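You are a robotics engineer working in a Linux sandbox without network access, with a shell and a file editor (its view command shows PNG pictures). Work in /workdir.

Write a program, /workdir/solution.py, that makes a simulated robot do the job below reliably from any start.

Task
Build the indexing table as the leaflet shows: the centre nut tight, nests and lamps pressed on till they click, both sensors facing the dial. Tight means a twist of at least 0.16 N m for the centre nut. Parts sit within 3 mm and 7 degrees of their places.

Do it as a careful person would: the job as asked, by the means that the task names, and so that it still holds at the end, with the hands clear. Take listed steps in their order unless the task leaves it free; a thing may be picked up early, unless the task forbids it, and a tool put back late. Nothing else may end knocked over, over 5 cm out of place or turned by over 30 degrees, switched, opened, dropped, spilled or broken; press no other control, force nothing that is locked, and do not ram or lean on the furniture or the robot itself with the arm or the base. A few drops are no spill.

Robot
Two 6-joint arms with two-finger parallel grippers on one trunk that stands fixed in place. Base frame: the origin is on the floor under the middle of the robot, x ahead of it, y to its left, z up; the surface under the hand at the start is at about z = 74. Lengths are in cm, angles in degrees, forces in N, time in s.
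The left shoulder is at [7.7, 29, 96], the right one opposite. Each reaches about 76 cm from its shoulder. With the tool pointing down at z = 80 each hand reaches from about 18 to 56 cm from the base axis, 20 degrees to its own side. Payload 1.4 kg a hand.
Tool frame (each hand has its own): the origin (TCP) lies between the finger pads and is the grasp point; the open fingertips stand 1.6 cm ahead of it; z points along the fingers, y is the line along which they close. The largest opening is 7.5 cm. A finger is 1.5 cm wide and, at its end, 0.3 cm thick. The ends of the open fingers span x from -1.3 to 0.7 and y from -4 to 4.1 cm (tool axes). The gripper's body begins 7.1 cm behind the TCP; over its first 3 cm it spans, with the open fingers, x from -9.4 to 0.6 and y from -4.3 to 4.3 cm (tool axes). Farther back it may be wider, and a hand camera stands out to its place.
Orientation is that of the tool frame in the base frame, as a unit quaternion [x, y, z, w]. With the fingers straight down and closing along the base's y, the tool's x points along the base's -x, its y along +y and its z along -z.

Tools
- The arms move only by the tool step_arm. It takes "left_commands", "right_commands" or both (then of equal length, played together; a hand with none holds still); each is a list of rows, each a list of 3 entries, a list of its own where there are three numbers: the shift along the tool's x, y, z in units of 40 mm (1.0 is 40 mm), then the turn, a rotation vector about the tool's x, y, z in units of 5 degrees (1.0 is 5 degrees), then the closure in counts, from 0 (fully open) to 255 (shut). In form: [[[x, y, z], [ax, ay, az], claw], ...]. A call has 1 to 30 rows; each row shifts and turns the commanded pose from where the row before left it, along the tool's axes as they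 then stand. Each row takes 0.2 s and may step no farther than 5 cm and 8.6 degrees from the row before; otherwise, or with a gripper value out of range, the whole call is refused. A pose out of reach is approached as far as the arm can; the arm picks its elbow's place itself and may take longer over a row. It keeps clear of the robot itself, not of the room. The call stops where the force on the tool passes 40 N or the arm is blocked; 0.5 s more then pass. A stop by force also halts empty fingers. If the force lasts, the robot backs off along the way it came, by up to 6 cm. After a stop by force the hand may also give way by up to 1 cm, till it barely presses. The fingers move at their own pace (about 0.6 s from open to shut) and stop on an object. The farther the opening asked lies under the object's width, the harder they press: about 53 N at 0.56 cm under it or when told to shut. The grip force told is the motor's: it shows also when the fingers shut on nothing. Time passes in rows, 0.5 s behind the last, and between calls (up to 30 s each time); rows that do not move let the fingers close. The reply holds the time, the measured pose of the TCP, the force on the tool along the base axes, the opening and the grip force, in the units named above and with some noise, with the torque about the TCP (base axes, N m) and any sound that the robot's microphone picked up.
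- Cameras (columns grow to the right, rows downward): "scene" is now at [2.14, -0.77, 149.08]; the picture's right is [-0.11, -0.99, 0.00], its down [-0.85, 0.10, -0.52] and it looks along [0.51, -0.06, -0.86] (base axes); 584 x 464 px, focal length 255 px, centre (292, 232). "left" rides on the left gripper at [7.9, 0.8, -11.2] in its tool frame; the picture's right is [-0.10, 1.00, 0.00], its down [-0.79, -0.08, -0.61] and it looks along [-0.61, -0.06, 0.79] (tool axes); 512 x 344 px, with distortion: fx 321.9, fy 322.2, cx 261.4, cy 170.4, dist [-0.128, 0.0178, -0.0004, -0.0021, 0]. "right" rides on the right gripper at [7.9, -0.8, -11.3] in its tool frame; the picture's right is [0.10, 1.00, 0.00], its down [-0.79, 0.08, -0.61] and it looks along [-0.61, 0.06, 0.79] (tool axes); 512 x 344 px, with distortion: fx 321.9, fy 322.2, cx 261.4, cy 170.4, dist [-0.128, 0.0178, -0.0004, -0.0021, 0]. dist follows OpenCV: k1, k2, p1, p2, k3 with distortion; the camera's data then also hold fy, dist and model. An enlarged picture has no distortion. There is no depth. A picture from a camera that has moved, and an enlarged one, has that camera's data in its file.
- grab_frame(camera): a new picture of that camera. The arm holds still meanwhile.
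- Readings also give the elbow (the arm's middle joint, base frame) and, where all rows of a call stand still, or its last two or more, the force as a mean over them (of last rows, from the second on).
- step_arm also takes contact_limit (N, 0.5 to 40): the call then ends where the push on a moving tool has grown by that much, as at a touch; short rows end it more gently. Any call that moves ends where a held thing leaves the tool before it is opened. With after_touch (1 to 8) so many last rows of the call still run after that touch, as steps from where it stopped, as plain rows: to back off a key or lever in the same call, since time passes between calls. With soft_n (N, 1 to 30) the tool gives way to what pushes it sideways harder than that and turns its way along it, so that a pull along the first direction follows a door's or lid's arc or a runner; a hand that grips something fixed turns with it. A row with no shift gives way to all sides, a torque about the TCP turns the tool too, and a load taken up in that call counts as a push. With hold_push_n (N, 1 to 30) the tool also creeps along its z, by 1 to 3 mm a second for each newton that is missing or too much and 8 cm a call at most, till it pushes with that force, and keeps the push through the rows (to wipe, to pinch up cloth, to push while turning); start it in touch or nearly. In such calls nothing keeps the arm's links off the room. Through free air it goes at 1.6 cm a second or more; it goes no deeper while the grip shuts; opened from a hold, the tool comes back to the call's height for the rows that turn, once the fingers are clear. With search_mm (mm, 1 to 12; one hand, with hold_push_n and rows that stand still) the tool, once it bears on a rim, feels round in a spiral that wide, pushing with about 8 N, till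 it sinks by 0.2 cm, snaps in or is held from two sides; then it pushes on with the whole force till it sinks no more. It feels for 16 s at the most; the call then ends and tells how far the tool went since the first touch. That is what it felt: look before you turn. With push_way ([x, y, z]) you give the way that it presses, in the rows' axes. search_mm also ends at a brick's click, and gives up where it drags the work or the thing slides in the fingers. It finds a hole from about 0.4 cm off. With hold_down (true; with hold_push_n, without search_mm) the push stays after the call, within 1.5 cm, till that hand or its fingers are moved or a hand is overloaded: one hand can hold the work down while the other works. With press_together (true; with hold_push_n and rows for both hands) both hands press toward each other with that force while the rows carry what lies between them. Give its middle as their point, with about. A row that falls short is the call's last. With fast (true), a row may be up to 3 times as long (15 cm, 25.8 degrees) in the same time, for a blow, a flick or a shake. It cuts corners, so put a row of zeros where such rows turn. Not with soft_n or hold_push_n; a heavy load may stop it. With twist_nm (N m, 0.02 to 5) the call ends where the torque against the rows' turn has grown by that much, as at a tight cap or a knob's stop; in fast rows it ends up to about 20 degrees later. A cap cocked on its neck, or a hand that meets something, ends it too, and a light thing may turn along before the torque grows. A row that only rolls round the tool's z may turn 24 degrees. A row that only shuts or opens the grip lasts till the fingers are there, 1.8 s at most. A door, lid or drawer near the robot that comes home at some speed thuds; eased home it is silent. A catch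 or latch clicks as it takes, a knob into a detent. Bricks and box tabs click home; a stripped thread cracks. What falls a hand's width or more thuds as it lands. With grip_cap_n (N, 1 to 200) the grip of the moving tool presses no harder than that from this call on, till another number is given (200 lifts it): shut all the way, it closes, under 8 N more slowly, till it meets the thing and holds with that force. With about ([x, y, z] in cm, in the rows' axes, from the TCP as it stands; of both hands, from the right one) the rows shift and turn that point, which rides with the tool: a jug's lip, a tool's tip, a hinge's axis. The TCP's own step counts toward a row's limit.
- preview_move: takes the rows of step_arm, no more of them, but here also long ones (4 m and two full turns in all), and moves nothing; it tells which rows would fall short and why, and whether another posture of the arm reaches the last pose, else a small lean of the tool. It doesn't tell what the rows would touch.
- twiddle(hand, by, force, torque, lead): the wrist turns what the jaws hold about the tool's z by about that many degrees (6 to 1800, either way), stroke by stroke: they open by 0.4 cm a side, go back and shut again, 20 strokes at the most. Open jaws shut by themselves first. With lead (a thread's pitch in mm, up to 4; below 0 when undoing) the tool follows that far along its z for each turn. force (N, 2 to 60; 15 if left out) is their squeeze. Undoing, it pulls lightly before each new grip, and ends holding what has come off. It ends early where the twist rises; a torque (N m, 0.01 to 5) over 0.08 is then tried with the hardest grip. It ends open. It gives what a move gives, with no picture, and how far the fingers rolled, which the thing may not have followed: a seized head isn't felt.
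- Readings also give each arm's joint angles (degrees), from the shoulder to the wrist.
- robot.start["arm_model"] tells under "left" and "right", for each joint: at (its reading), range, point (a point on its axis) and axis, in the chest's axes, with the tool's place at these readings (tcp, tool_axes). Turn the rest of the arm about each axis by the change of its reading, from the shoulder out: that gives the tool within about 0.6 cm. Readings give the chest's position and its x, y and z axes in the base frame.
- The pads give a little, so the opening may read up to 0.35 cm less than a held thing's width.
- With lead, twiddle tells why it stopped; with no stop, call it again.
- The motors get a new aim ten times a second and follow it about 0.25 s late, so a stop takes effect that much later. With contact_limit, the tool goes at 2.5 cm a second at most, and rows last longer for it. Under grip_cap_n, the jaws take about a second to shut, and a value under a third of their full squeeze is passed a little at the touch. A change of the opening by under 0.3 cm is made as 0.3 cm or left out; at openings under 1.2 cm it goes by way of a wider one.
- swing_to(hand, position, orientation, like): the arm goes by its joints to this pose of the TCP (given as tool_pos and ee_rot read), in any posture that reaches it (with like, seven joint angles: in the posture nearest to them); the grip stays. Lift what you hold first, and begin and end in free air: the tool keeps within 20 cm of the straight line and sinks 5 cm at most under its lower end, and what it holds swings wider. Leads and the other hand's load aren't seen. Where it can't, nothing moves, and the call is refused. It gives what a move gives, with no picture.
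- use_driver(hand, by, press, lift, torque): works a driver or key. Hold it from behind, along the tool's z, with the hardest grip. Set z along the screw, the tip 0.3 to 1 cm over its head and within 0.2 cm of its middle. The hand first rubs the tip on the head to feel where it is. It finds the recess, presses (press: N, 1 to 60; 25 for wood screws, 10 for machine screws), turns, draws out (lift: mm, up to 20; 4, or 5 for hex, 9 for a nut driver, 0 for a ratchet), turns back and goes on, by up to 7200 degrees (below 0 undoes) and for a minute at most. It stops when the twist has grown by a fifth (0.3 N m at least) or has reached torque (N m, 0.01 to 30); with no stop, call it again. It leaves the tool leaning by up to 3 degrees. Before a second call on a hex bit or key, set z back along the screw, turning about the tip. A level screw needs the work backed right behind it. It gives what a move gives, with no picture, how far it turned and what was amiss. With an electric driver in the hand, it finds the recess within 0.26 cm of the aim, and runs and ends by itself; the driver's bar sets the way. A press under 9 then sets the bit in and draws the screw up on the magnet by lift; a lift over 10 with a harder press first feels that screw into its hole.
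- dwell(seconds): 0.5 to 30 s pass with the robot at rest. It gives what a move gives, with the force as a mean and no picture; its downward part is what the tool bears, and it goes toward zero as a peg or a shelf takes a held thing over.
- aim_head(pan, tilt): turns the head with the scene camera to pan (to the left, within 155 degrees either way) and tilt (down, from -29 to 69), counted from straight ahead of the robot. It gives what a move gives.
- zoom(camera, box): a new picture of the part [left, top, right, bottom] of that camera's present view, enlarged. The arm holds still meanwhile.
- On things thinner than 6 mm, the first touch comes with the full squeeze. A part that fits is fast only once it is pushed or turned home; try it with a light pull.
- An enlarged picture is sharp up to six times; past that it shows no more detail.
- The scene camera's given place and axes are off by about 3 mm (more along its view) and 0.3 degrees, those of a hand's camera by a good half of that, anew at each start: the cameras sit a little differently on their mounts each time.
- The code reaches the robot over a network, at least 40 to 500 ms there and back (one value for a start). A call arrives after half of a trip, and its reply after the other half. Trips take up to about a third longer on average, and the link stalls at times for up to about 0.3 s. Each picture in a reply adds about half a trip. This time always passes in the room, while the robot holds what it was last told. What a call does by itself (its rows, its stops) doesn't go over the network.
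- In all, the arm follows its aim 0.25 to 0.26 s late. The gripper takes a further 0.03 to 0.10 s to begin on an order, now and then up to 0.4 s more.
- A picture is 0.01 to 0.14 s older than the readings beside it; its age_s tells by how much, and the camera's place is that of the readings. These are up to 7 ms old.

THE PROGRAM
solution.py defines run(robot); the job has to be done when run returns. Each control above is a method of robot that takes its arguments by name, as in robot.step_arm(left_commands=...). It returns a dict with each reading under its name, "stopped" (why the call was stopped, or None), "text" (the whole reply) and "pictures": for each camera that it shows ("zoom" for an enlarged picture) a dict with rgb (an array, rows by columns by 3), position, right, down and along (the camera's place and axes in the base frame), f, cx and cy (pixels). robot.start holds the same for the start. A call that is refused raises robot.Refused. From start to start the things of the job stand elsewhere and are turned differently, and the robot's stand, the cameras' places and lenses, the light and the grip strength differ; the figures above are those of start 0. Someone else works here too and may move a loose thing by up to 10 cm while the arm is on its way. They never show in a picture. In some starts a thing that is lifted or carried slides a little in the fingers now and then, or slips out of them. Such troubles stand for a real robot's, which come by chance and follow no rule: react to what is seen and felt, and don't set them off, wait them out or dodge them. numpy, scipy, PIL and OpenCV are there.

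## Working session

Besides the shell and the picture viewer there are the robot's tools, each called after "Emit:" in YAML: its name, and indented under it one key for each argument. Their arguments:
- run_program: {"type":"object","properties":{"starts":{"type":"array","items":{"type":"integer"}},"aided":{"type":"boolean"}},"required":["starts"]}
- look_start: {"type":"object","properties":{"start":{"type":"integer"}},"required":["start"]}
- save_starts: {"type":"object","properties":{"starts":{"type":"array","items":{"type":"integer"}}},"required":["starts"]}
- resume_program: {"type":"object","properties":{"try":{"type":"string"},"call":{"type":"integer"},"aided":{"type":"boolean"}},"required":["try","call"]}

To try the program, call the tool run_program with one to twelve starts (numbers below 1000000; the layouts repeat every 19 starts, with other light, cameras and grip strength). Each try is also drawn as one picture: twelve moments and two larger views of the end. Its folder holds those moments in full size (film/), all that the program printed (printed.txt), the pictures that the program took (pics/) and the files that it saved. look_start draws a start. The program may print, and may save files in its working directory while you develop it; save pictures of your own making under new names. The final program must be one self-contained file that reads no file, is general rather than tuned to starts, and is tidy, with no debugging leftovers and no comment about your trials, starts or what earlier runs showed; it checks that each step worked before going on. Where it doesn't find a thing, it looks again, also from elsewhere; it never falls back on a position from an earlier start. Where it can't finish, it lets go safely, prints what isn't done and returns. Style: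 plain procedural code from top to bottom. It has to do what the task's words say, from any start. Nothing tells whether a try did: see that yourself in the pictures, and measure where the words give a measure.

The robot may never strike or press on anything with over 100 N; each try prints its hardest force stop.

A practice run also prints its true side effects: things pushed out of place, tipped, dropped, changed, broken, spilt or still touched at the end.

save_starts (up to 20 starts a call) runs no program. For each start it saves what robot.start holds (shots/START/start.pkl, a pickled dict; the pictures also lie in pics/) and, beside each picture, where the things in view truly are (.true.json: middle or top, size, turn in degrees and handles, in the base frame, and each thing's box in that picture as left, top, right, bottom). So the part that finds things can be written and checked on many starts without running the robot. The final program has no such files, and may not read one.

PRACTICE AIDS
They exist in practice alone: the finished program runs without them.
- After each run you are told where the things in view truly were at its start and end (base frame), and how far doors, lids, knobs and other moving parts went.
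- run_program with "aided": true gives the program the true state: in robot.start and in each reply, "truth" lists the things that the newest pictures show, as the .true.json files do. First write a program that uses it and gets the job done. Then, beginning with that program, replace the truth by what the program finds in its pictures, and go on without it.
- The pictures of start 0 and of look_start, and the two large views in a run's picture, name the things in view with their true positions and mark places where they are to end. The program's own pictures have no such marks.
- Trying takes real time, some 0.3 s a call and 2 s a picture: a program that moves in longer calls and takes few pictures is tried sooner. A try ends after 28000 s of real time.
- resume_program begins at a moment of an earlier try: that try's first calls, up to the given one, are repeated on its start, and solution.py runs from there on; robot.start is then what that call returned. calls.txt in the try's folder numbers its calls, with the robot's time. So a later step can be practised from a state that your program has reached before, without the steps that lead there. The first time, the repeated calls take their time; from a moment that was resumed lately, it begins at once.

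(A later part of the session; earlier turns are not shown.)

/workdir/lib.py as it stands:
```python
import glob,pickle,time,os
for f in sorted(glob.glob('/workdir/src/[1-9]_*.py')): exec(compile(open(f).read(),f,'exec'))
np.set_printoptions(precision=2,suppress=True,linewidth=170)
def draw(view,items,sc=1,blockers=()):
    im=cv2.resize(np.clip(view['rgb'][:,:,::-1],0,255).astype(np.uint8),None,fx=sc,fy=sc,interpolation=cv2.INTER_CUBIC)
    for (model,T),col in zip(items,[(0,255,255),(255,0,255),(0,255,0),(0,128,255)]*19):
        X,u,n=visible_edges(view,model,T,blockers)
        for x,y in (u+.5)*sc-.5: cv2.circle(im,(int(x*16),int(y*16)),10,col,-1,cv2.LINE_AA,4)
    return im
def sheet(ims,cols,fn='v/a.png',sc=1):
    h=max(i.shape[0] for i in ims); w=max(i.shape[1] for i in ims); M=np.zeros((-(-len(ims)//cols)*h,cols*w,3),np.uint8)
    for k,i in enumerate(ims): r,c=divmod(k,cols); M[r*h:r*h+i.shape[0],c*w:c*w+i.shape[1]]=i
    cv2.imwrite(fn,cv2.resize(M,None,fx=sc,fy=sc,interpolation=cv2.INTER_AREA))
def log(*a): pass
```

Emit:
run_program:
  starts: [321,322,323,324,325,326,327,328,329,330,333,339]

```text
start 321: the program ran to its end; ended at 1575 s after 1078 calls; force stops 0; side effects: none; picture: runs/052_start321/film.png
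truly, at the start (base frame, cm): short bush middle [30.2, 11.0, 74.6], turned -20.0 degrees; tall bush middle [30.3, 20.2, 74.9], turned 8.0 degrees; drive crank middle [34.0, -22.7, 75.4], turned -8.0 degrees; star wheel middle [35.9, 30.8, 75.8], turned -85.0 degrees; dial plate middle [53.5, 26.0, 75.1], turned 36.0 degrees; red workpiece middle [61.5, -24.4, 75.2], turned -108.0 degrees; yellow workpiece middle [35.0, -33.6, 75.2], turned -73.0 degrees; green workpiece middle [34.4, -45.4, 75.2], turned -179.0 degrees; blue workpiece middle [44.5, -43.7, 75.2], turned -17.0 degrees; sensor post middle [41.9, 51.2, 77.6], turned 57.0 degrees; light sensor middle [64.1, 43.4, 75.4], turned -12.0 degrees; sensor post middle [37.8, 19.5, 77.6], turned -70.0 degrees; light sensor middle [58.0, 42.3, 75.4], turned 125.0 degrees; centre nut middle [61.9, -2.3, 74.8], turned 68.0 degrees; dial nest middle [66.2, -13.8, 74.9], turned -165.0 degrees; dial nest middle [31.5, 3.6, 74.9], turned 116.0 degrees
truly, at the end (base frame, cm): short bush middle [46.0, -5.0, 77.2], turned -80.0 degrees; tall bush middle [46.0, 2.0, 77.5], turned -98.0 degrees; drive crank middle [46.0, -6.0, 79.2], turned -90.0 degrees; star wheel middle [46.0, 2.0, 80.2], turned -90.0 degrees; dial plate middle [46.0, 2.0, 82.1], turned 90.0 degrees; red workpiece middle [40.7, 1.9, 83.9], turned -163.0 degrees; yellow workpiece middle [46.1, -3.4, 83.9], turned -67.0 degrees; green workpiece middle [51.4, 2.0, 83.9], turned -177.0 degrees; blue workpiece middle [46.0, 7.4, 83.9], turned -42.0 degrees; sensor post middle [46.0, 11.6, 80.2], turned 180.0 degrees; light sensor middle [45.9, 11.1, 84.2], turned 0.0 degrees; sensor post middle [55.6, 2.0, 80.2], turned 0.0 degrees; light sensor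 middle [55.2, 2.0, 84.2], turned -90.0 degrees; centre nut middle [46.0, 2.0, 84.1], turned 138.0 degrees; dial nest middle [40.6, 1.9, 82.6], turned 145.0 degrees; dial nest middle [46.0, 7.4, 82.6], turned -65.0 degrees
The indexing table is built.

start 322: the program ran to its end; ended at 1537 s after 1014 calls; force stops 0; side effects: none; picture: runs/052_start322/film.png
truly, at the start (base frame, cm): short bush middle [60.1, -16.7, 74.6], turned 50.0 degrees; tall bush middle [48.9, 59.0, 74.9], turned 37.0 degrees; drive crank middle [35.4, -3.8, 75.4], turned -149.0 degrees; star wheel middle [29.9, 38.7, 75.8], turned 122.0 degrees; dial plate middle [48.0, 41.6, 75.1], turned -81.0 degrees; red workpiece middle [38.5, -22.3, 75.2], turned 1.0 degrees; yellow workpiece middle [29.6, -32.7, 75.2], turned -166.0 degrees; green workpiece middle [25.6, -13.0, 75.2], turned 22.0 degrees; blue workpiece middle [46.1, -5.2, 75.2], turned 147.0 degrees; sensor post middle [37.6, 54.5, 77.6], turned 172.0 degrees; light sensor middle [54.6, 56.3, 75.4], turned 71.0 degrees; sensor post middle [62.6, 62.7, 77.6], turned 153.0 degrees; light sensor middle [62.5, 39.8, 75.4], turned 157.0 degrees; centre nut middle [30.3, 57.2, 74.8], turned 43.0 degrees; dial nest middle [62.2, 1.4, 74.9], turned 173.0 degrees; dial nest middle [60.3, 12.2, 74.9], turned -47.0 degrees
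truly, at the end (base frame, cm): short bush middle [41.0, 10.0, 77.2], turned 84.0 degrees; drive crank middle [41.0, 9.0, 79.2], turned -90.0 degrees; star wheel middle [41.0, 17.0, 80.2], turned 90.0 degrees; dial plate middle [41.0, 17.0, 82.1], turned -90.0 degrees; red workpiece middle [35.6, 17.1, 83.9], turned -52.0 degrees; yellow workpiece middle [41.0, 11.5, 83.9], turned 140.0 degrees; green workpiece middle [46.4, 17.0, 83.9], turned 76.0 degrees; blue workpiece middle [41.1, 22.4, 83.9], turned -127.0 degrees; sensor post middle [50.6, 17.0, 80.2], turned 90.0 degrees; light sensor middle [50.1, 17.0, 84.2], turned -90.0 degrees; sensor post middle [41.0, 26.6, 80.2], turned 91.0 degrees; light sensor middle [41.0, 26.1, 84.2], turned 1.0 degrees; centre nut middle [41.0, 17.0, 84.1], turned -47.0 degrees; dial nest middle [35.6, 17.0, 82.6], turned 152.0 degrees; dial nest middle [46.4, 16.9, 82.6], turned -37.0 degrees; dial nest middle [41.0, 11.6, 82.6], turned -138.0 degrees
The indexing table is built.

start 323: the program ran to its end; ended at 1448 s after 1018 calls; force stops 0; side effects: none; picture: runs/052_start323/film.png
truly, at the start (base frame, cm): short bush middle [31.6, -18.4, 74.6], turned 41.0 degrees; tall bush middle [51.5, 18.7, 74.9], turned -76.0 degrees; drive crank middle [32.2, -30.2, 75.4], turned 146.0 degrees; star wheel middle [39.4, 37.1, 75.8], turned 179.0 degrees; dial plate middle [69.6, 38.9, 75.1], turned -157.0 degrees; red workpiece middle [48.1, -42.7, 75.2], turned -153.0 degrees; yellow workpiece middle [30.9, -9.7, 75.2], turned 45.0 degrees; green workpiece middle [34.9, -50.9, 75.2], turned 61.0 degrees; blue workpiece middle [67.4, -32.7, 75.2], turned -131.0 degrees; sensor post middle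 [37.6, 27.2, 77.6], turned 137.0 degrees; light sensor middle [48.7, 39.6, 75.4], turned -104.0 degrees; sensor post middle [61.8, 13.7, 77.6], turned -41.0 degrees; light sensor middle [31.7, 38.9, 75.4], turned 109.0 degrees; centre nut middle [31.3, 3.8, 74.8], turned 169.0 degrees; dial nest middle [45.3, -32.2, 74.9], turned 119.0 degrees; dial nest middle [45.7, -21.7, 74.9], turned 49.0 degrees
truly, at the end (base frame, cm): short bush middle [46.0, -5.0, 77.2], turned -8.0 degrees; tall bush middle [46.0, 2.0, 77.5], turned 104.0 degrees; drive crank middle [46.0, -6.0, 79.2], turned -90.0 degrees; star wheel middle [46.0, 2.0, 80.2], turned 90.0 degrees; dial plate middle [46.0, 2.0, 82.1], turned 180.0 degrees; red workpiece middle [40.6, 2.0, 83.9], turned 169.0 degrees; yellow workpiece middle [45.9, -3.4, 83.9], turned -45.0 degrees; green workpiece middle [51.4, 2.0, 83.9], turned 65.0 degrees; blue workpiece middle [46.1, 7.3, 83.9], turned -43.0 degrees; sensor post middle [55.6, 2.0, 80.2], turned 92.0 degrees; light sensor middle [55.2, 2.0, 84.2], turned -88.0 degrees; sensor post middle [46.0, 11.6, 80.2], turned -90.0 degrees; light sensor middle [46.0, 11.1, 84.2], turned 0.0 degrees; centre nut middle [46.0, 2.0, 84.1], turned -11.0 degrees; dial nest middle [51.4, 2.0, 82.6], turned -165.0 degrees; dial nest middle [46.0, -3.4, 82.6], turned -61.0 degrees
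tall bush: it isn't where it was
The indexing table is built.

start 324: the program ran to its end; ended at 1729 s after 1075 calls; force stops 0; side effects: none; picture: runs/052_start324/film.png
truly, at the start (base frame, cm): short bush middle [33.7, 19.0, 74.6], turned 65.0 degrees; tall bush middle [31.0, 32.5, 74.9], turned -80.0 degrees; drive crank middle [58.7, -40.2, 75.4], turned 168.0 degrees; star wheel middle [42.2, 55.7, 75.8], turned -168.0 degrees; dial plate middle [46.7, 37.1, 75.1], turned 6.0 degrees; red workpiece middle [59.9, -8.3, 75.2], turned -43.0 degrees; yellow workpiece middle [44.8, -42.5, 75.2], turned -165.0 degrees; green workpiece middle [54.6, -29.3, 75.2], turned -19.0 degrees; blue workpiece middle [49.0, -28.8, 75.2], turned 141.0 degrees; light sensor middle [54.9, 55.9, 75.4], turned -158.0 degrees; sensor post middle [33.0, 38.6, 77.6], turned 26.0 degrees; light sensor middle [59.1, 30.2, 75.4], turned 45.0 degrees; centre nut middle [62.0, 23.3, 74.8], turned -141.0 degrees; dial nest middle [34.1, -7.8, 74.9], turned 73.0 degrees; dial nest middle [32.6, 3.4, 74.9], turned -5.0 degrees; dial nest middle [61.3, 2.5, 74.9], turned 113.0 degrees
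truly, at the end (base frame, cm): short bush middle [46.0, 5.0, 77.2], turned -65.0 degrees; tall bush middle [46.0, 12.0, 77.5], turned -80.0 degrees; drive crank middle [46.0, 4.0, 79.2], turned -90.0 degrees; star wheel middle [46.0, 12.0, 80.2], turned 90.0 degrees; dial plate middle [46.0, 12.0, 82.1], turned 0.0 degrees; red workpiece middle [40.5, 12.0, 83.9], turned -15.0 degrees; yellow workpiece middle [46.0, 6.5, 83.9], turned 151.0 degrees; green workpiece middle [51.4, 12.0, 83.9], turned -62.0 degrees; blue workpiece middle [46.0, 17.3, 83.9], turned 102.0 degrees; sensor post middle [46.0, 21.6, 80.2], turned 90.0 degrees; light sensor middle [46.0, 21.2, 84.2], turned 0.0 degrees; sensor post middle [55.6, 12.0, 80.2], turned 89.0 degrees; light sensor middle [55.1, 12.0, 84.2], turned -91.0 degrees; centre nut middle [46.0, 12.0, 84.1], turned -71.0 degrees; dial nest middle [51.4, 11.9, 82.6], turned -92.0 degrees; dial nest middle [46.0, 17.4, 82.6], turned -171.0 degrees
The indexing table is built.

start 325: the program ran to its end; ended at 1652 s after 1170 calls; force stops 0; side effects: none; picture: runs/052_start325/film.png
truly, at the start (base frame, cm): short bush middle [58.8, -23.5, 74.6], turned 43.0 degrees; tall bush middle [34.7, 33.5, 74.9], turned -81.0 degrees; drive crank middle [39.8, -44.1, 75.4], turned -162.0 degrees; star wheel middle [55.5, 44.9, 75.8], turned -150.0 degrees; dial plate middle [59.5, 25.9, 75.1], turned -82.0 degrees; red workpiece middle [52.6, -55.6, 75.2], turned -58.0 degrees; yellow workpiece middle [76.4, -35.2, 75.2], turned 49.0 degrees; green workpiece middle [44.6, -33.4, 75.2], turned -155.0 degrees; blue workpiece middle [34.5, -26.8, 75.2], turned 30.0 degrees; sensor post middle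 [55.1, 13.2, 77.6], turned 96.0 degrees; light sensor middle [68.4, 3.6, 75.4], turned -105.0 degrees; sensor post middle [39.9, 29.8, 77.6], turned -121.0 degrees; light sensor middle [36.6, 39.3, 75.4], turned 19.0 degrees; centre nut middle [36.9, 2.1, 74.8], turned 114.0 degrees; dial nest middle [69.7, -6.0, 74.9], turned 67.0 degrees; dial nest middle [64.7, -33.1, 74.9], turned -115.0 degrees
truly, at the end (base frame, cm): tall bush middle [51.0, -3.0, 77.5], turned -61.0 degrees; drive crank middle [51.0, -11.0, 79.2], turned -89.0 degrees; star wheel middle [51.0, -3.0, 80.2], turned -180.0 degrees; dial plate middle [51.0, -3.0, 82.1], turned -89.0 degrees; red workpiece middle [45.6, -3.1, 83.9], turned -19.0 degrees; yellow workpiece middle [51.1, -8.4, 83.9], turned 85.0 degrees; green workpiece middle [56.4, -2.9, 83.9], turned 156.0 degrees; blue workpiece middle [50.9, 2.4, 83.9], turned -23.0 degrees; sensor post middle [51.0, 6.6, 80.2], turned 1.0 degrees; light sensor middle [51.0, 6.2, 84.2], turned 0.0 degrees; sensor post middle [60.6, -3.0, 80.2], turned 90.0 degrees; light sensor middle [60.2, -3.0, 84.2], turned -90.0 degrees; centre nut middle [51.0, -3.0, 84.1], turned 154.0 degrees; dial nest middle [50.9, 2.4, 82.6], turned 8.0 degrees; dial nest middle [51.1, -8.4, 82.6], turned -60.0 degrees; dial nest middle [56.4, -2.9, 82.6], turned -70.0 degrees
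The indexing table is built.

start 326: the program ran to its end; ended at 1560 s after 1088 calls; force stops 0; side effects: none; picture: runs/052_start326/film.png
truly, at the start (base frame, cm): short bush middle [40.9, -32.7, 74.6], turned 149.0 degrees; tall bush middle [29.1, 49.5, 74.9], turned -147.0 degrees; drive crank middle [33.4, -23.6, 75.4], turned -161.0 degrees; star wheel middle [36.9, 26.3, 75.8], turned 45.0 degrees; dial plate middle [53.5, 30.6, 75.1], turned 173.0 degrees; red workpiece middle [31.1, -4.3, 75.2], turned 71.0 degrees; yellow workpiece middle [63.1, -32.5, 75.2], turned 161.0 degrees; green workpiece middle [66.9, -9.9, 75.2], turned -65.0 degrees; blue workpiece middle [50.0, -38.6, 75.2], turned -145.0 degrees; sensor post middle [48.8, 48.0, 77.6], turned 178.0 degrees; light sensor middle [71.1, 42.9, 75.4], turned -65.0 degrees; sensor post middle [64.9, 30.4, 77.6], turned -82.0 degrees; light sensor middle [35.4, 54.9, 75.4], turned -16.0 degrees; centre nut middle [32.6, 42.6, 74.8], turned -18.0 degrees; dial nest middle [44.1, -22.7, 74.9], turned -54.0 degrees; dial nest middle [73.9, -16.6, 74.9], turned 180.0 degrees
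truly, at the end (base frame, cm): tall bush middle [46.0, 7.0, 77.5], turned 12.0 degrees; drive crank middle [46.0, -1.0, 79.2], turned -90.0 degrees; star wheel middle [46.0, 7.0, 80.2], turned 91.0 degrees; dial plate middle [46.0, 7.0, 82.1], turned -179.0 degrees; red workpiece middle [40.5, 6.9, 83.9], turned -5.0 degrees; yellow workpiece middle [46.1, 1.6, 83.9], turned 129.0 degrees; green workpiece middle [51.3, 7.1, 83.9], turned -64.0 degrees; blue workpiece middle [45.9, 12.4, 83.9], turned -176.0 degrees; sensor post middle [55.6, 7.0, 80.2], turned 90.0 degrees; light sensor middle [46.0, 16.1, 84.2], turned 0.0 degrees; sensor post middle [46.0, 16.6, 80.2], turned -180.0 degrees; light sensor middle [55.1, 7.0, 84.2], turned -90.0 degrees; centre nut middle [46.0, 7.0, 84.1], turned 12.0 degrees; dial nest middle [51.4, 7.1, 82.6], turned 53.0 degrees; dial nest middle [40.6, 6.9, 82.6], turned -168.0 degrees; dial nest middle [45.9, 12.4, 82.6], turned 32.0 degrees
crank: it isn't where it was
red lamp: it is stuck without a click
The indexing table is built.

start 327: the program ran to its end; ended at 1653 s after 1060 calls; force stops 0; side effects: none; picture: runs/052_start327/film.png
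truly, at the start (base frame, cm): short bush middle [34.0, 9.3, 74.6], turned 178.0 degrees; tall bush middle [32.3, -3.1, 74.9], turned 53.0 degrees; drive crank middle [56.5, -50.6, 75.4], turned -19.0 degrees; star wheel middle [62.5, 39.8, 75.8], turned 61.0 degrees; dial plate middle [47.5, 17.6, 75.1], turned 178.0 degrees; red workpiece middle [60.1, -26.3, 75.2], turned 1.0 degrees; yellow workpiece middle [54.6, -31.1, 75.2], turned -68.0 degrees; green workpiece middle [50.9, -41.0, 75.2], turned -4.0 degrees; blue workpiece middle [36.8, -44.6, 75.2], turned -94.0 degrees; sensor post middle [40.2, 33.0, 77.6], turned -54.0 degrees; light sensor middle [34.7, 18.0, 75.4], turned 59.0 degrees; sensor post middle [35.0, 40.2, 77.6], turned 111.0 degrees; light sensor middle [41.0, 44.9, 75.4], turned 65.0 degrees; centre nut middle [63.5, -6.3, 74.8], turned -130.0 degrees; dial nest middle [65.1, 2.2, 74.9], turned 96.0 degrees; dial nest middle [43.3, -48.0, 74.9], turned -142.0 degrees
truly, at the end (base frame, cm): short bush middle [46.0, -10.0, 77.2], turned -53.0 degrees; tall bush middle [46.0, -3.0, 77.5], turned 47.0 degrees; drive crank middle [46.0, -11.0, 79.2], turned -91.0 degrees; star wheel middle [46.0, -3.0, 80.2], turned 90.0 degrees; dial plate middle [46.0, -3.0, 82.1], turned -180.0 degrees; red workpiece middle [40.7, -3.1, 83.9], turned -40.0 degrees; yellow workpiece middle [46.1, -8.4, 83.9], turned -58.0 degrees; green workpiece middle [51.4, -3.0, 83.9], turned -68.0 degrees; blue workpiece middle [46.1, 2.4, 83.9], turned -120.0 degrees; sensor post middle [55.6, -3.0, 80.2], turned -1.0 degrees; light sensor middle [55.2, -3.0, 84.2], turned -91.0 degrees; sensor post middle [46.0, 6.6, 80.2], turned 90.0 degrees; light sensor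 middle [46.0, 6.2, 84.2], turned 0.0 degrees; centre nut middle [46.0, -3.0, 84.1], turned -61.0 degrees; dial nest middle [40.6, -3.0, 82.6], turned -46.0 degrees; dial nest middle [46.0, 2.4, 82.6], turned -12.0 degrees
tall bush: it isn't where it was
The indexing table is built.

start 328: the program ran to its end; ended at 1427 s after 990 calls; force stops 0; side effects: none; picture: runs/052_start328/film.png
truly, at the start (base frame, cm): short bush middle [34.3, -13.0, 74.6], turned 39.0 degrees; tall bush middle [37.5, 18.3, 74.9], turned -6.0 degrees; drive crank middle [33.7, -28.7, 75.4], turned -89.0 degrees; star wheel middle [37.5, 29.9, 75.8], turned -140.0 degrees; dial plate middle [58.3, 45.2, 75.1], turned 14.0 degrees; red workpiece middle [58.8, -27.6, 75.2], turned 70.0 degrees; yellow workpiece middle [43.2, -35.9, 75.2], turned 5.0 degrees; green workpiece middle [64.6, -14.0, 75.2], turned -93.0 degrees; blue workpiece middle [42.5, -49.1, 75.2], turned 24.0 degrees; sensor post middle [37.6, 46.8, 77.6], turned 44.0 degrees; light sensor middle [35.3, 41.1, 75.4], turned -49.0 degrees; sensor post middle [48.1, 30.0, 77.6], turned -61.0 degrees; light sensor middle [54.2, 20.2, 75.4], turned -102.0 degrees; centre nut middle [43.8, 42.2, 74.8], turned 142.0 degrees; dial nest middle [43.8, -42.1, 74.9], turned 117.0 degrees; dial nest middle [50.9, -33.9, 74.9], turned 145.0 degrees
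truly, at the end (base frame, cm): tall bush middle [46.0, 2.0, 77.5], turned -124.0 degrees; drive crank middle [46.0, -6.0, 79.2], turned -90.0 degrees; star wheel middle [46.0, 2.0, 80.2], turned 180.0 degrees; dial plate middle [46.0, 2.0, 82.1], turned 0.0 degrees; red workpiece middle [40.7, 1.9, 83.9], turned 42.0 degrees; yellow workpiece middle [46.1, -3.4, 83.9], turned -43.0 degrees; green workpiece middle [51.5, 2.0, 83.9], turned -93.0 degrees; blue workpiece middle [46.0, 7.4, 83.9], turned -11.0 degrees; sensor post middle [55.6, 2.0, 80.2], turned 90.0 degrees; light sensor middle [46.0, 11.1, 84.2], turned 1.0 degrees; sensor post middle [46.0, 11.6, 80.2], turned -89.0 degrees; light sensor middle [55.1, 2.0, 84.2], turned -90.0 degrees; centre nut middle [46.0, 2.0, 84.1], turned -179.0 degrees; dial nest middle [46.1, -3.4, 82.6], turned -69.0 degrees; dial nest middle [51.4, 2.1, 82.6], turned 83.0 degrees; dial nest middle [40.6, 2.0, 82.6], turned 101.0 degrees
The indexing table is built.

start 329: the program ran to its end; ended at 1615 s after 1080 calls; force stops 0; side effects: none; picture: runs/052_start329/film.png
truly, at the start (base frame, cm): short bush middle [33.1, -18.0, 74.6], turned 91.0 degrees; tall bush middle [33.9, 6.9, 74.9], turned -50.0 degrees; drive crank middle [38.6, -57.1, 75.4], turned 58.0 degrees; star wheel middle [38.2, 16.6, 75.8], turned -76.0 degrees; dial plate middle [53.8, 20.1, 75.1], turned -173.0 degrees; red workpiece middle [49.0, -43.9, 75.2], turned -79.0 degrees; yellow workpiece middle [38.9, -39.6, 75.2], turned -14.0 degrees; blue workpiece middle [32.1, -43.5, 75.2], turned 18.0 degrees; sensor post middle [38.7, 29.5, 77.6], turned -54.0 degrees; light sensor middle [43.0, 44.3,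 75.4], turned 8.0 degrees; sensor post middle [54.3, 38.9, 77.6], turned -3.0 degrees; light sensor middle [62.1, 6.1, 75.4], turned -103.0 degrees; centre nut middle [31.6, -0.1, 74.8], turned -174.0 degrees; dial nest middle [31.5, -33.8, 74.9], turned -133.0 degrees; dial nest middle [40.8, -30.3, 74.9], turned 66.0 degrees; dial nest middle [55.4, -58.8, 74.9], turned 143.0 degrees
truly, at the end (base frame, cm): tall bush middle [46.0, -8.0, 77.5], turned 135.0 degrees; drive crank middle [46.0, -16.0, 79.2], turned -90.0 degrees; star wheel middle [46.0, -8.0, 80.2], turned -91.0 degrees; dial plate middle [46.0, -8.0, 82.1], turned 180.0 degrees; red workpiece middle [40.6, -8.0, 83.9], turned 104.0 degrees; yellow workpiece middle [45.9, -13.4, 83.9], turned -45.0 degrees; green workpiece middle [51.3, -8.1, 83.9], turned 99.0 degrees; blue workpiece middle [46.0, -2.6, 83.9], turned -58.0 degrees; sensor post middle [46.0, 1.6, 80.2], turned -90.0 degrees; light sensor middle [55.1, -8.0, 84.2], turned -90.0 degrees; sensor post middle [55.6, -8.0, 80.2], turned 1.0 degrees; light sensor middle [46.0, 1.2, 84.2], turned 0.0 degrees; centre nut middle [46.0, -8.0, 84.1], turned 126.0 degrees; dial nest middle [46.0, -2.6, 82.6], turned -28.0 degrees; dial nest middle [51.4, -8.1, 82.6], turned -174.0 degrees; dial nest middle [45.9, -13.4, 82.6], turned 102.0 degrees
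The indexing table is built.

start 330: the program ran to its end; ended at 1518 s after 1037 calls; force stops 0; side effects: none; picture: runs/052_start330/film.png
truly, at the start (base frame, cm): short bush middle [62.8, -21.2, 74.6], turned -5.0 degrees; tall bush middle [48.5, 46.2, 74.9], turned 120.0 degrees; drive crank middle [34.7, -27.3, 75.4], turned -38.0 degrees; star wheel middle [60.8, 18.5, 75.8], turned -140.0 degrees; dial plate middle [64.8, 36.7, 75.1], turned -30.0 degrees; red workpiece middle [55.5, -45.6, 75.2], turned -148.0 degrees; yellow workpiece middle [32.0, -41.0, 75.2], turned 109.0 degrees; green workpiece middle [38.3, -46.6, 75.2], turned 141.0 degrees; blue workpiece middle [60.2, -35.9, 75.2], turned -28.0 degrees; sensor post middle [36.9, 30.2, 77.6], turned 13.0 degrees; light sensor middle [34.3, 41.1, 75.4], turned 116.0 degrees; sensor post middle [45.6, 17.2, 77.6], turned 44.0 degrees; light sensor middle [48.3, 32.2, 75.4], turned 170.0 degrees; centre nut middle [39.2, 49.4, 74.8], turned 14.0 degrees; dial nest middle [54.7, -20.3, 74.9], turned 168.0 degrees; dial nest middle [47.6, -48.0, 74.9], turned -164.0 degrees
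truly, at the end (base frame, cm): short bush middle [46.0, -5.0, 77.2], turned 14.0 degrees; tall bush middle [46.0, 2.0, 77.5], turned -165.0 degrees; drive crank middle [46.0, -6.0, 79.2], turned -90.0 degrees; star wheel middle [46.0, 2.0, 80.2], turned -180.0 degrees; dial plate middle [46.0, 2.0, 82.1], turned -89.0 degrees; red workpiece middle [40.6, 1.8, 83.9], turned -136.0 degrees; yellow workpiece middle [46.1, -3.4, 83.9], turned 63.0 degrees; green workpiece middle [51.4, 2.2, 83.9], turned 98.0 degrees; blue workpiece middle [45.9, 7.4, 83.9], turned -41.0 degrees; sensor post middle [55.6, 2.0, 80.2], turned 90.0 degrees; light sensor middle [55.2, 2.0, 84.2], turned -90.0 degrees; sensor post middle [46.0, 11.6, 80.2], turned 90.0 degrees; light sensor middle [46.0, 11.1, 84.2], turned 0.0 degrees; centre nut middle [46.0, 2.0, 84.1], turned -16.0 degrees; dial nest middle [40.6, 1.9, 82.6], turned -160.0 degrees; dial nest middle [45.9, 7.4, 82.6], turned -78.0 degrees
star wheel: it isn't where it was
The indexing table is built.

start 333: the program ran to its end; ended at 1462 s after 1035 calls; force stops 0; side effects: none; picture: runs/052_start333/film.png
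truly, at the start (base frame, cm): short bush middle [41.4, -20.5, 74.6], turned -68.0 degrees; tall bush middle [40.8, 17.9, 74.9], turned 43.0 degrees; drive crank middle [37.8, -48.2, 75.4], turned 167.0 degrees; star wheel middle [37.9, 34.0, 75.8], turned -140.0 degrees; dial plate middle [56.4, 23.9, 75.1], turned -171.0 degrees; red workpiece middle [66.5, -41.7, 75.2], turned -50.0 degrees; yellow workpiece middle [53.7, -47.6, 75.2], turned 110.0 degrees; green workpiece middle [33.7, -16.6, 75.2], turned 168.0 degrees; blue workpiece middle [44.0, -32.7, 75.2], turned 51.0 degrees; sensor post middle [68.0, 46.6, 77.6], turned -84.0 degrees; light sensor middle [51.9, 45.3, 75.4], turned -81.0 degrees; sensor post middle [69.0, 41.8, 77.6], turned 170.0 degrees; light sensor middle [58.1, 35.8, 75.4], turned 107.0 degrees; centre nut middle [34.9, 18.4, 74.8], turned -43.0 degrees; dial nest middle [68.5, -34.6, 74.9], turned -165.0 degrees; dial nest middle [55.5, -19.8, 74.9], turned 35.0 degrees
truly, at the end (base frame, cm): tall bush middle [46.0, 2.0, 77.5], turned -127.0 degrees; drive crank middle [46.0, -6.0, 79.2], turned -90.0 degrees; star wheel middle [46.0, 2.0, 80.2], turned -90.0 degrees; dial plate middle [46.0, 2.0, 82.1], turned -179.0 degrees; red workpiece middle [40.6, 1.9, 83.9], turned -70.0 degrees; yellow workpiece middle [46.1, -3.4, 83.9], turned 172.0 degrees; green workpiece middle [51.4, 2.1, 83.9], turned -131.0 degrees; blue workpiece middle [45.9, 7.3, 83.9], turned 12.0 degrees; sensor post middle [55.6, 2.0, 80.2], turned -89.0 degrees; light sensor middle [55.1, 2.0, 84.2], turned -89.0 degrees; sensor post middle [46.0, 11.6, 80.2], turned 90.0 degrees; light sensor middle [46.0, 11.2, 84.2], turned 0.0 degrees; centre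 nut middle [46.0, 2.0, 84.1], turned -93.0 degrees; dial nest middle [40.6, 1.9, 82.6], turned 160.0 degrees; dial nest middle [46.1, -3.4, 82.6], turned -143.0 degrees; dial nest middle [51.4, 2.1, 82.6], turned -107.0 degrees
The indexing table is built.

start 339: the program ran to its end; ended at 1769 s after 1197 calls; force stops 0; side effects: none; picture: runs/052_start339/film.png
truly, at the start (base frame, cm): short bush middle [39.2, -14.2, 74.6], turned 106.0 degrees; tall bush middle [37.7, 12.8, 74.9], turned 161.0 degrees; drive crank middle [59.5, -34.2, 75.4], turned -101.0 degrees; star wheel middle [38.3, 32.3, 75.8], turned 39.0 degrees; dial plate middle [55.3, 36.1, 75.1], turned -94.0 degrees; red workpiece middle [46.3, -21.6, 75.2], turned 128.0 degrees; yellow workpiece middle [40.8, -26.2, 75.2], turned -174.0 degrees; green workpiece middle [50.1, -14.3, 75.2], turned -56.0 degrees; blue workpiece middle [42.5, -48.6, 75.2], turned -170.0 degrees; sensor post middle [40.2, 21.5, 77.6], turned -69.0 degrees; sensor post middle [70.5, 51.4, 77.6], turned -29.0 degrees; light sensor middle [41.9, 43.2, 75.4], turned -10.0 degrees; centre nut middle [55.2, 55.4, 74.8], turned -15.0 degrees; dial nest middle [36.6, -0.8, 74.9], turned -103.0 degrees; dial nest middle [67.8, -17.5, 74.9], turned 52.0 degrees; dial nest middle [70.3, -0.6, 74.9], turned -77.0 degrees
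truly, at the end (base frame, cm): short bush middle [51.0, 0.0, 77.2], turned 105.0 degrees; tall bush middle [51.0, 7.0, 77.5], turned 15.0 degrees; drive crank middle [51.0, -1.0, 79.2], turned -90.0 degrees; star wheel middle [51.0, 7.0, 80.2], turned 90.0 degrees; dial plate middle [51.0, 7.0, 82.1], turned -91.0 degrees; red workpiece middle [45.5, 7.0, 83.9], turned 66.0 degrees; yellow workpiece middle [50.9, 1.6, 83.9], turned 123.0 degrees; green workpiece middle [56.3, 6.9, 83.9], turned -58.0 degrees; blue workpiece middle [51.1, 12.4, 83.9], turned 170.0 degrees; sensor post middle [60.6, 7.0, 80.2], turned 0.0 degrees; light sensor middle [51.0, 16.1, 84.2], turned -2.0 degrees; sensor post middle [51.0, 16.6, 80.2], turned 0.0 degrees; light sensor middle [60.2, 7.0, 84.2], turned -90.0 degrees; centre nut middle [51.0, 7.0, 84.1], turned -25.0 degrees; dial nest middle [51.1, 12.4, 82.6], turned 116.0 degrees; dial nest middle [50.9, 1.6, 82.6], turned 95.0 degrees
red lamp: it is stuck without a click
The indexing table is built.
```

```bash
cd /workdir && python3 endv.py 052 && cat endv.py && for s in 326 339; do echo == $s; cat runs/052_start$s/printed.txt; ls runs/052_start$s; done; grep -n "stuck without" -B45 -A25 solution.py | sed -n 1,140p
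```

```text
# end views of a clean run from the last head zoom tiles
from lib import *
import glob,re,json,sys
ims=[]
for d in sorted(glob.glob('runs/%s_start*'%sys.argv[1]),key=lambda d:int(d.split('start')[1])):
    fs=sorted(glob.glob(d+'/pics/*.png'),key=lambda f:int(re.findall(r'pics/(\d+)',f)[0]))
    last=max(i for i,f in enumerate(fs) if 'scene' in f); views=[]
    for f in fs[last+1:]:
        j=json.load(open(f[:-3]+'json')); j=j.get('camera_data',j); rgb=cv2.imread(f)
        if rgb.shape[1]!=584: break
        views.append(as_view(dict(j,rgb=rgb)))
    v=stitched(views); hsv=cv2.cvtColor(v['rgb'].astype(np.uint8),cv2.COLOR_BGR2HSV)
    x,y=project(v,np.array([48,4,80.])).astype(int); 
    sub=hsv[y-120:y+160,x-260:x+260]; m=(sub[...,1]>170)&(sub[...,2]>70); r,c=np.nonzero(m); x,y=int(np.median(c))+x-260,int(np.median(r))+y-120
    im=np.ascontiguousarray(v['rgb'][y-135:y+115,x-170:x+170].astype(np.uint8)); cv2.putText(im,d.split('start')[1],(4,14),0,.5,(0,255,255),1); ims.append(im)
while len(ims)%4: ims.append(ims[0]*0)
cv2.imwrite('v/a.png',np.vstack([np.hstack(ims[i:i+4]) for i in range(0,len(ims),4)]))
== 326
crank: it isn't where it was
red lamp: it is stuck without a click
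The indexing table is built.
calls.txt
film
film.png
pics
printed.txt
solution.py
== 339
red lamp: it is stuck without a click
The indexing table is built.
calls.txt
film
film.png
pics
printed.txt
solution.py
1727-    carrier = job.steps.get(step.on)
1728-    while carrier and carrier.on and not KINDS[carrier.kind].turn:
1729-        carrier = job.steps[carrier.on]
1730-    if carrier and KINDS[carrier.kind].turn:
1731-        shift = see_turn(job, view, carrier, shift, in_the_way(arm))
1732-    return shift @ seat_of(job, step)
1733-
1734-
1735-def height_over(arm, place):
1736-    return held_pose(arm)[2, 3] - place[2, 3]
1737-
1738-
1739-def sink(job, arm, place, top, bottom):
1740-    """Lowers the held part past the height top, bit by bit while it goes; tells how high it stops."""
1741-    goal = top - 0.6
1742-    while True:
1743-        lower(job, arm, holding_at(arm, place, goal), 3.5)
1744-        height = height_over(arm, place)
1745-        if goal <= bottom or height > goal + 0.3:
1746-            return height
1747-        goal = max(height - 1.0, bottom)
1748-
1749-
1750-def wiggle(job, arm, place, height):
1751-    """Turns a part that has caught on its shaft to and fro, under a light push."""
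1752-    yaws = (1.5, 3, 4.5, 1.5, -1.5, -3, -4.5, -2, 1, 0)
1753-    play(job, arm, leading(arm, [holding_at(arm, place @ flat(yaw=yaw), height - 0.3) for yaw in yaws], 3.5))
1754-
1755-
1756-def holds_fast(job, arm):
1757-    """Tries with a light pull whether the held part is fastened."""
1758-    pose = held_pose(arm)
1759-    lower(job, arm, holding_at(arm, pose, 0.4), -5)
1760-    lifted = height_over(arm, pose)
1761-    lower(job, arm, holding_at(arm, pose), 1)
1762-    return lifted < 0.75
1763-
1764-
1765-def click_home(job, arm):
1766-    """Presses harder and harder until the part clicks, and eases off again; tells whether it did."""
1767-    joints = arm.motors
1768-    for push in (18, 23, 28, 33, 38):
1769-        if not arm.load.clicked:
1770-            play(job, arm, paced(arm, [joints + bearing(arm, joints, push)], 0.6))
1771-    stay(job, arm, joints)
1772:    require(arm.load.clicked or not holds_fast(job, arm), "it is stuck without a click")
1773-    return arm.load.clicked
1774-
1775-
1776-def feel_on(job, arm, step, turn):
1777-    """Carries the held part to its seat and tries round about until it goes on; gives the seat as seen."""
1778-    seat, height, entered = seat_of(job, step), step.rise, False
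1779-    travel(job, arm, holding_at(arm, seat @ turn, step.rise + 1.6))
1780-    for count, (x, y, yaw) in enumerate(TRIES):
1781-        if count % 3 == 0 or entered:
1782-            hover = holding_at(arm, seat @ turn, min(step.rise, height + 1) + 1.0)
1783-            settle(job, arm, hover, learning=0 if count else 0.3)
1784-            check_hold(job, arm)
1785-            seat = see_seat(job, arm, step)
1786-        place = seat @ flat(x, y, 0, yaw) @ turn
1787-        settle(job, arm, holding_at(arm, place, min(step.rise, height + 0.3) + 0.6))
1788-        height = sink(job, arm, place, min(step.rise, height + 0.3), step.rest - 0.2)
1789-        if step.rest + 0.3 < height < step.rise - 0.9:
1790-            wiggle(job, arm, place, height)
1791-            height = sink(job, arm, place, height_over(arm, place), step.rest - 0.2)
1792-        entered = height < step.rest + (0.1 if step.fasten == "screw" else 0.2) + 0.015 * count
1793-        if entered and (step.fasten != "click" or click_home(job, arm)):
1794-            return seat
1795-    raise RuntimeError("it doesn't go on")
1796-
1797-
```

View /workdir/v/a.png

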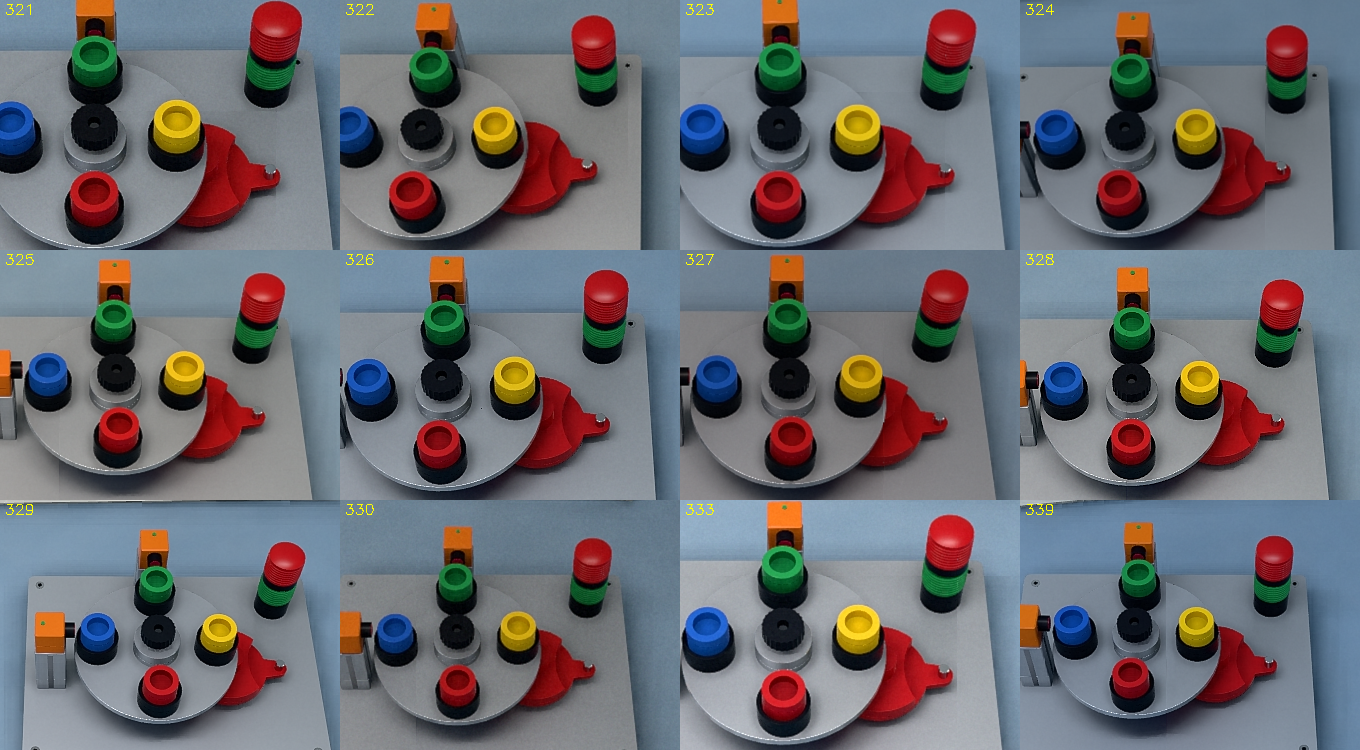

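```bash
cd /workdir && for s in 321 322 323 324 325 326 327 328 329 330 333 339; do echo "$s clicks: $(grep -ci click runs/052_start$s/calls.txt)"; done; tail -5 runs/052_start326/calls.txt | cut -c1-250; sed -n 1797,2070p solution.py
```

```text
321 clicks: 0
322 clicks: 0
323 clicks: 0
324 clicks: 0
325 clicks: 0
326 clicks: 0
327 clicks: 0
328 clicks: 0
329 clicks: 0
330 clicks: 0
333 clicks: 0
339 clicks: 0
1084 1556.4 s zoom
1085 1557.5 s step_arm
1086 1558.5 s step_arm
1087 1559.4 s step_arm
1088 1560.2 s step_arm

def stroke(job, arm, place, grip, end, drop=0.0, push=0.0, **options):
    """Takes a grip round an upright axis to the turn end; gives how far that was clockwise, and any stop."""
    def still_to_go():
        return yaw_of(inv(place @ flat(yaw=end)) @ tool_pose(arm) @ inv(grip))

    angle = still_to_go()
    poses = [place @ flat(0, 0, -share * drop, end + (1 - share) * angle) @ grip for share in np.linspace(0, 1, 40)[1:]]
    stopped = play(job, arm, paced(arm, leading(arm, poses, push), 4.0), **options)["stopped"]
    return angle - still_to_go(), stopped


def turn_nut(job, arm, seat, turns, push):
    """One stroke down the thread under a light grip, which ends where the twist rises."""
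    place, drop = frame(held_pose(arm)[:3, 3], seat[:3, :3]), THREAD_PITCH * (turns[0] - turns[1]) / 360
    return stroke(job, arm, place, inv(arm.hold), turns[1], drop, push, twist_nm=0.28, grip_cap_n=LIGHT_GRIP)


def tighten(job, arm):
    """Turns the nut on in small steps; tells whether the twist shows it to be tight."""
    start, twists = held_pose(arm), []
    for turned in range(3, 46, 3):
        reply = play(job, arm, leading(arm, [holding_at(arm, start @ flat(yaw=-turned))] * 3))
        twists.append(reply[arm.hand + "_torque"][2])
        if twists[-1] > 0.45:
            return True
    return np.median(twists[-7:]) > 0.3


def screw_down(job, arm, seat, turns):
    """Runs the caught nut down its thread, gripping it anew for each stroke, and tightens it."""
    nut, grip = arm.load, inv(arm.hold)
    grip[:3, 3] -= np.r_[apply(grip, PAD)[:2], apply(grip, FINGERS[1]["corners"])[:, 2].min() - KINDS["nut"].tips[0]]
    seen, left, firm = held_pose(arm), min(height_over(arm, seat), THREAD_LENGTH), False
    for _ in range(50):
        place = frame(seen[:3, 3], seat[:3, :3])
        open_jaws(job, arm)
        stroke(job, arm, place, grip, turns[0])
        seen = close_on(job, arm, nut, place @ flat(yaw=turns[0]), grip, FIRM_GRIP if firm else LIGHT_GRIP)
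        if firm and tighten(job, arm):
            return
        turned, stopped = (0, None) if firm else turn_nut(job, arm, seat, turns, 0)
        left -= THREAD_PITCH * turned / 360
        firm = not firm and (bool(stopped) or left < 0)
    raise RuntimeError("the nut doesn't get tight")


def longest_stroke(job, arm, seat):
    """The two turns of the held nut between which the hand moves most freely."""
    turns = np.arange(0, 360, 10)
    costs = turn_costs(job, arm, seat, turns, 0)
    options = [(maximum_filter1d(costs, 2 * half + 1, mode="wrap") - 0.25 * half, half) for half in range(3, 8)]
    costs, half = min(options, key=lambda option: option[0].min())
    require(np.isfinite(costs.min()), "the hand can't turn the nut")
    return turns[costs.argmin()] + 10 * half, turns[costs.argmin()] - 10 * half


def best_turn(job, arm, place, rise):
    """The turn at which the held part is best set at a place."""
    turns = turns_of(arm.load.kind)
    costs = turn_costs(job, arm, place, turns, rise)
    require(np.isfinite(costs.min()), "the hand can't set it there with this grip")
    return turns[costs.argmin()]


def dial_turn(job):
    return yaw_of(inv(job.base) @ job.steps["dial"].part.pose)


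def centre_dial(job, arm, step):
    """Eases the dial to the middle of its play, by the workpiece that is held down in its nest."""
    lower(job, arm, tool_pose(arm), 3)
    for _ in range(13):
        seat = see_seat(job, arm, step)
        if abs(dial_turn(job)) < 0.6 or np.abs(step_to(seat, held_pose(arm))[:3]).max() > 0.3:
            return
        turn = job.base @ flat(yaw=-np.clip(dial_turn(job), -1.3, 1.3)) @ inv(job.base)
        here, there = motor_angles(arm, [tool_pose(arm), turn @ tool_pose(arm)])
        play(job, arm, np.linspace(arm.aim, arm.aim + there - here, 3)[1:])


def check_seated(job, arm, step):
    """Sees that a part that has been let go sits on its seat; else it counts as loose again."""
    part, kind, seat = step.part, KINDS[step.kind], see_seat(job, arm, step)
    blockers = in_the_way(arm) + placed(scenery(job, part), seat @ inv(seat_of(job, step)))
    spread = (0.1, 0.1, 0.3, 1, 1, 3 if kind.turn else 0.01)
    view = close_view(job, arm, step.kind, seat, 0.5)
    found = fit(view, kind.model, seat, spread, blockers, (12, 8, 5, 3, 2))
    seen = found["pose"] if step.fasten else right_way_round(view, step.kind, found["pose"], blockers)
    miss = step_to(seat, seen)
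    sits = found["count"] < 25 or (found["share"] > 0.6 and np.abs(miss[:3]).max() < 0.3 and norm(miss[3:]) < 6)
    if not sits and not part.clicked:
        step.part, part.pose = None, seen
    require(step.part, "it doesn't sit right")
    step.yaw = miss[5]
    restack(job)


def leave_on(job, arm, step):
    """Lets go of a part on its seat. The last one to go on the dial centres the dial first."""
    part = arm.load
    if step.name == LAST_ON_DIAL:
        centre_dial(job, arm, step)
    let_go(job, arm)
    step.part = part
    restack(job)
    check_seated(job, arm, step)


def put_on(job, arm, step):
    """Sets the held part on its seat, unless it is caught there already, fastens it and lets go."""
    seat = seat_of(job, step)
    turns = longest_stroke(job, arm, seat) if step.fasten == "screw" else [best_turn(job, arm, seat, step.rise)]
    caught = step.fasten and norm(step_to(seat, held_pose(arm))[:3]) < 1.5 and holds_fast(job, arm)
    if not caught:
        seat = feel_on(job, arm, step, flat(yaw=turns[0]))
    if step.fasten == "screw":
        if not caught:
            turn_nut(job, arm, seat, turns, 3)
            require(holds_fast(job, arm), "the nut hasn't caught the thread")
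        screw_down(job, arm, seat, turns)
    elif caught:
        settle(job, arm, holding_at(arm, flat(*held_pose(arm)[:3, 3], yaw_of(held_pose(arm)))))
        require(click_home(job, arm), "it doesn't click")
    leave_on(job, arm, step)


def put_down(job, arm, spot):
    """Sets the held part on the bench, or as near to it as the grip allows."""
    part = arm.load
    if np.isinf(turn_costs(job, arm, spot, turns_of(part.kind), 0).min()):
        spot = raised(spot, 0.7)
    place = spot @ flat(yaw=best_turn(job, arm, spot, 0))
    travel(job, arm, holding_at(arm, place, 1.5))
    hold = arm.hold
    check_hold(job, arm)
    if np.isinf(turn_costs(job, arm, place, [0], 0)[0]):
        arm.hold = hold
    require(sink(job, arm, place, 0.6, -1.0) < 1.2, "something is in the way on the bench")
    let_go(job, arm)
    part.moves, part.astray = part.moves + 1, False
    note_pose(part, part.pose)


# ---------------------------------------------------------------- the job

def carry(job, plan, step):
    for arm in job.arms.values():
        if arm is not plan.arm:
            park(job, arm)
    plan.part.failures.append(plan.choice)
    pick_up(job, plan.arm, plan.part, plan.grip)
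    if plan.arm.load is not None and plan.spot is None:
        put_on(job, plan.arm, step)
    elif plan.arm.load is not None:
        put_down(job, plan.arm, plan.spot)
    plan.part.failures.pop()


def best_plan(job, parts, step):
    """A plan that gets one of these parts on its way, or clears away a neighbour that makes this awkward."""
    plan = cheapest(plan_carry(job, part, step) for part in parts)
    part, limit = plan.part, max(AWKWARD, plan.cost - AWKWARD / 2)
    others = [other for other in loose_parts(job) if other is not part and other.moves < 3]
    others = sorted(others, key=lambda other: norm(other.pose[:2, 3] - part.pose[:2, 3]))[:5]
    groups = [[other] for other in others] + [others[:count] for count in range(2, len(others) + 1)]
    for group in groups if plan.cost > AWKWARD else ():
        if plan_carry(job, part, step, scenery(job, part, *group)).cost < limit:
            easier = cheapest(plan_carry(job, other) for other in group)
            if easier.cost < limit:
                return easier
    return plan


def shut_in(job, part):
    """Whether a part will be much more awkward to take once the steps before its own are done."""
    steps = list(job.steps.values())
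    last = max(index for index, step in enumerate(steps) if step.kind == part.kind)
    built = [SimpleNamespace(kind=step.kind, pose=seat_of(job, step)) for step in steps[:last]]
    costs = []
    for parts in (built, []):
        grounds = grounds_of(job, placed(BASE, job.base) + solids_of(parts))
        costs.append(min((grip_costs(arm, part.kind, part.pose, grounds) + askew(part.kind, 30)).min()
                         for arm in job.arms.values()))
    return costs[0] > min(costs[1] + 1.6, AWKWARD)


def next_plan(job, step):
    """What to carry next: a part that the table would shut in, else the step's own or what blocks it."""
    for part in loose_parts(job) if not done_steps(job) else ():
        if part.moves < 2 and shut_in(job, part):
            plan = best_plan(job, [part], None)
            if np.isfinite(plan.cost):
                return plan
    parts = loose_parts(job, step.kind)
    require(parts, "it is not in sight")
    plan = best_plan(job, [part for part in parts if part.astray] or parts, step)
    require(np.isfinite(plan.cost), "no hand gets at it")
    return plan


def turn_dial_back(job):
    """Grips a workpiece where it sits on the finished table, to centre the dial once more."""
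    step = job.steps[LAST_ON_DIAL]
    plan = plan_carry(job, step.part, step)
    require(plan.cost < AWKWARD and plan.spot is None, "no hand gets at the dial")
    step.part = None
    pick_up(job, plan.arm, plan.part, plan.grip)
    require(plan.arm.load, "the workpiece isn't where it was")
    leave_on(job, plan.arm, step)


def clear_hands(job):
    """After a setback: lets go of what is stuck, puts down what else is held, and frees the fingers."""
    for arm in job.arms.values():
        if arm.load is not None and holds_fast(job, arm):
            let_go(job, arm)
        spots = [] if arm.load is None else [flat(*spot) for spot in free_spots(job, arm.load)]
        spots.sort(key=lambda spot: turn_costs(job, arm, spot, turns_of(arm.load.kind), 0).min())
        for spot in spots:
            if arm.load is not None:
                with suppress(RuntimeError, job.robot.Refused):
                    put_down(job, arm, spot)
        arm.load = None
        set_gap(job, arm, arm.asked_gap or arm.gap + JAW_PLAY)


def work(job):
    """Does the steps in their order. It looks round first, after each setback and when all is built."""
    setbacks, stale = Counter(), True
    for _ in range(150):
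        step = next_step(job)
        try:
            if stale:
                clear_hands(job)
                look_round(job)
            elif step:
                carry(job, next_plan(job, step), step)
            elif abs(dial_turn(job)) > 1.8 and setbacks["turned dial"] < 2:
                setbacks["turned dial"] += 1
                turn_dial_back(job)
            else:
                return
            stale = not stale and next_step(job) is None
        except Exception as trouble:
            name = step.name if step else "last look"
            print(f"{name}: {trouble}")
            setbacks[name], stale = setbacks[name] + 1, True
            if setbacks[name] > 6:
                return


def new_job(robot):
    steps = leaflet_steps()
    parts = [SimpleNamespace(kind=step.kind, pose=None, astray=False, clicked=False, moves=0, failures=[])
             for step in steps.values()]
    job = SimpleNamespace(robot=robot, base=None, steps=steps, parts=parts, accepted=[],
                          arms={hand: new_arm(hand, robot.start) for hand in SIDES},
                          wide={hand: as_view(robot.start["pictures"][hand]) for hand in SIDES})
    for arm in job.arms.values():
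        stay(job, arm)
    return job


def run(robot):
    job = new_job(robot)
    work(job)
    for _ in range(2):
        with suppress(RuntimeError, robot.Refused):
            clear_hands(job)
            for arm in job.arms.values():
                park(job, arm)
    undone = [step.name for step in job.steps.values() if step.part is None]
    print("Not done: " + ", ".join(undone) if undone else "The indexing table is built.")
```

```bash
cd /workdir && grep -n "clicked" solution.py; grep -h "stuck without" runs/0[45]*/printed.txt | sort | uniq -c; grep -l "stuck without" runs/*/printed.txt
```

```text
892:            arm.load.clicked = "snap" in heard or (arm.load.clicked and "pop" not in heard)
1769:        if not arm.load.clicked:
1772:    require(arm.load.clicked or not holds_fast(job, arm), "it is stuck without a click")
1773:    return arm.load.clicked
1888:    if not sits and not part.clicked:
2051:    parts = [SimpleNamespace(kind=step.kind, pose=None, astray=False, clicked=False, moves=0, failures=[])
      2 red lamp: it is stuck without a click
runs/052_start326/printed.txt
runs/052_start339/printed.txt
```

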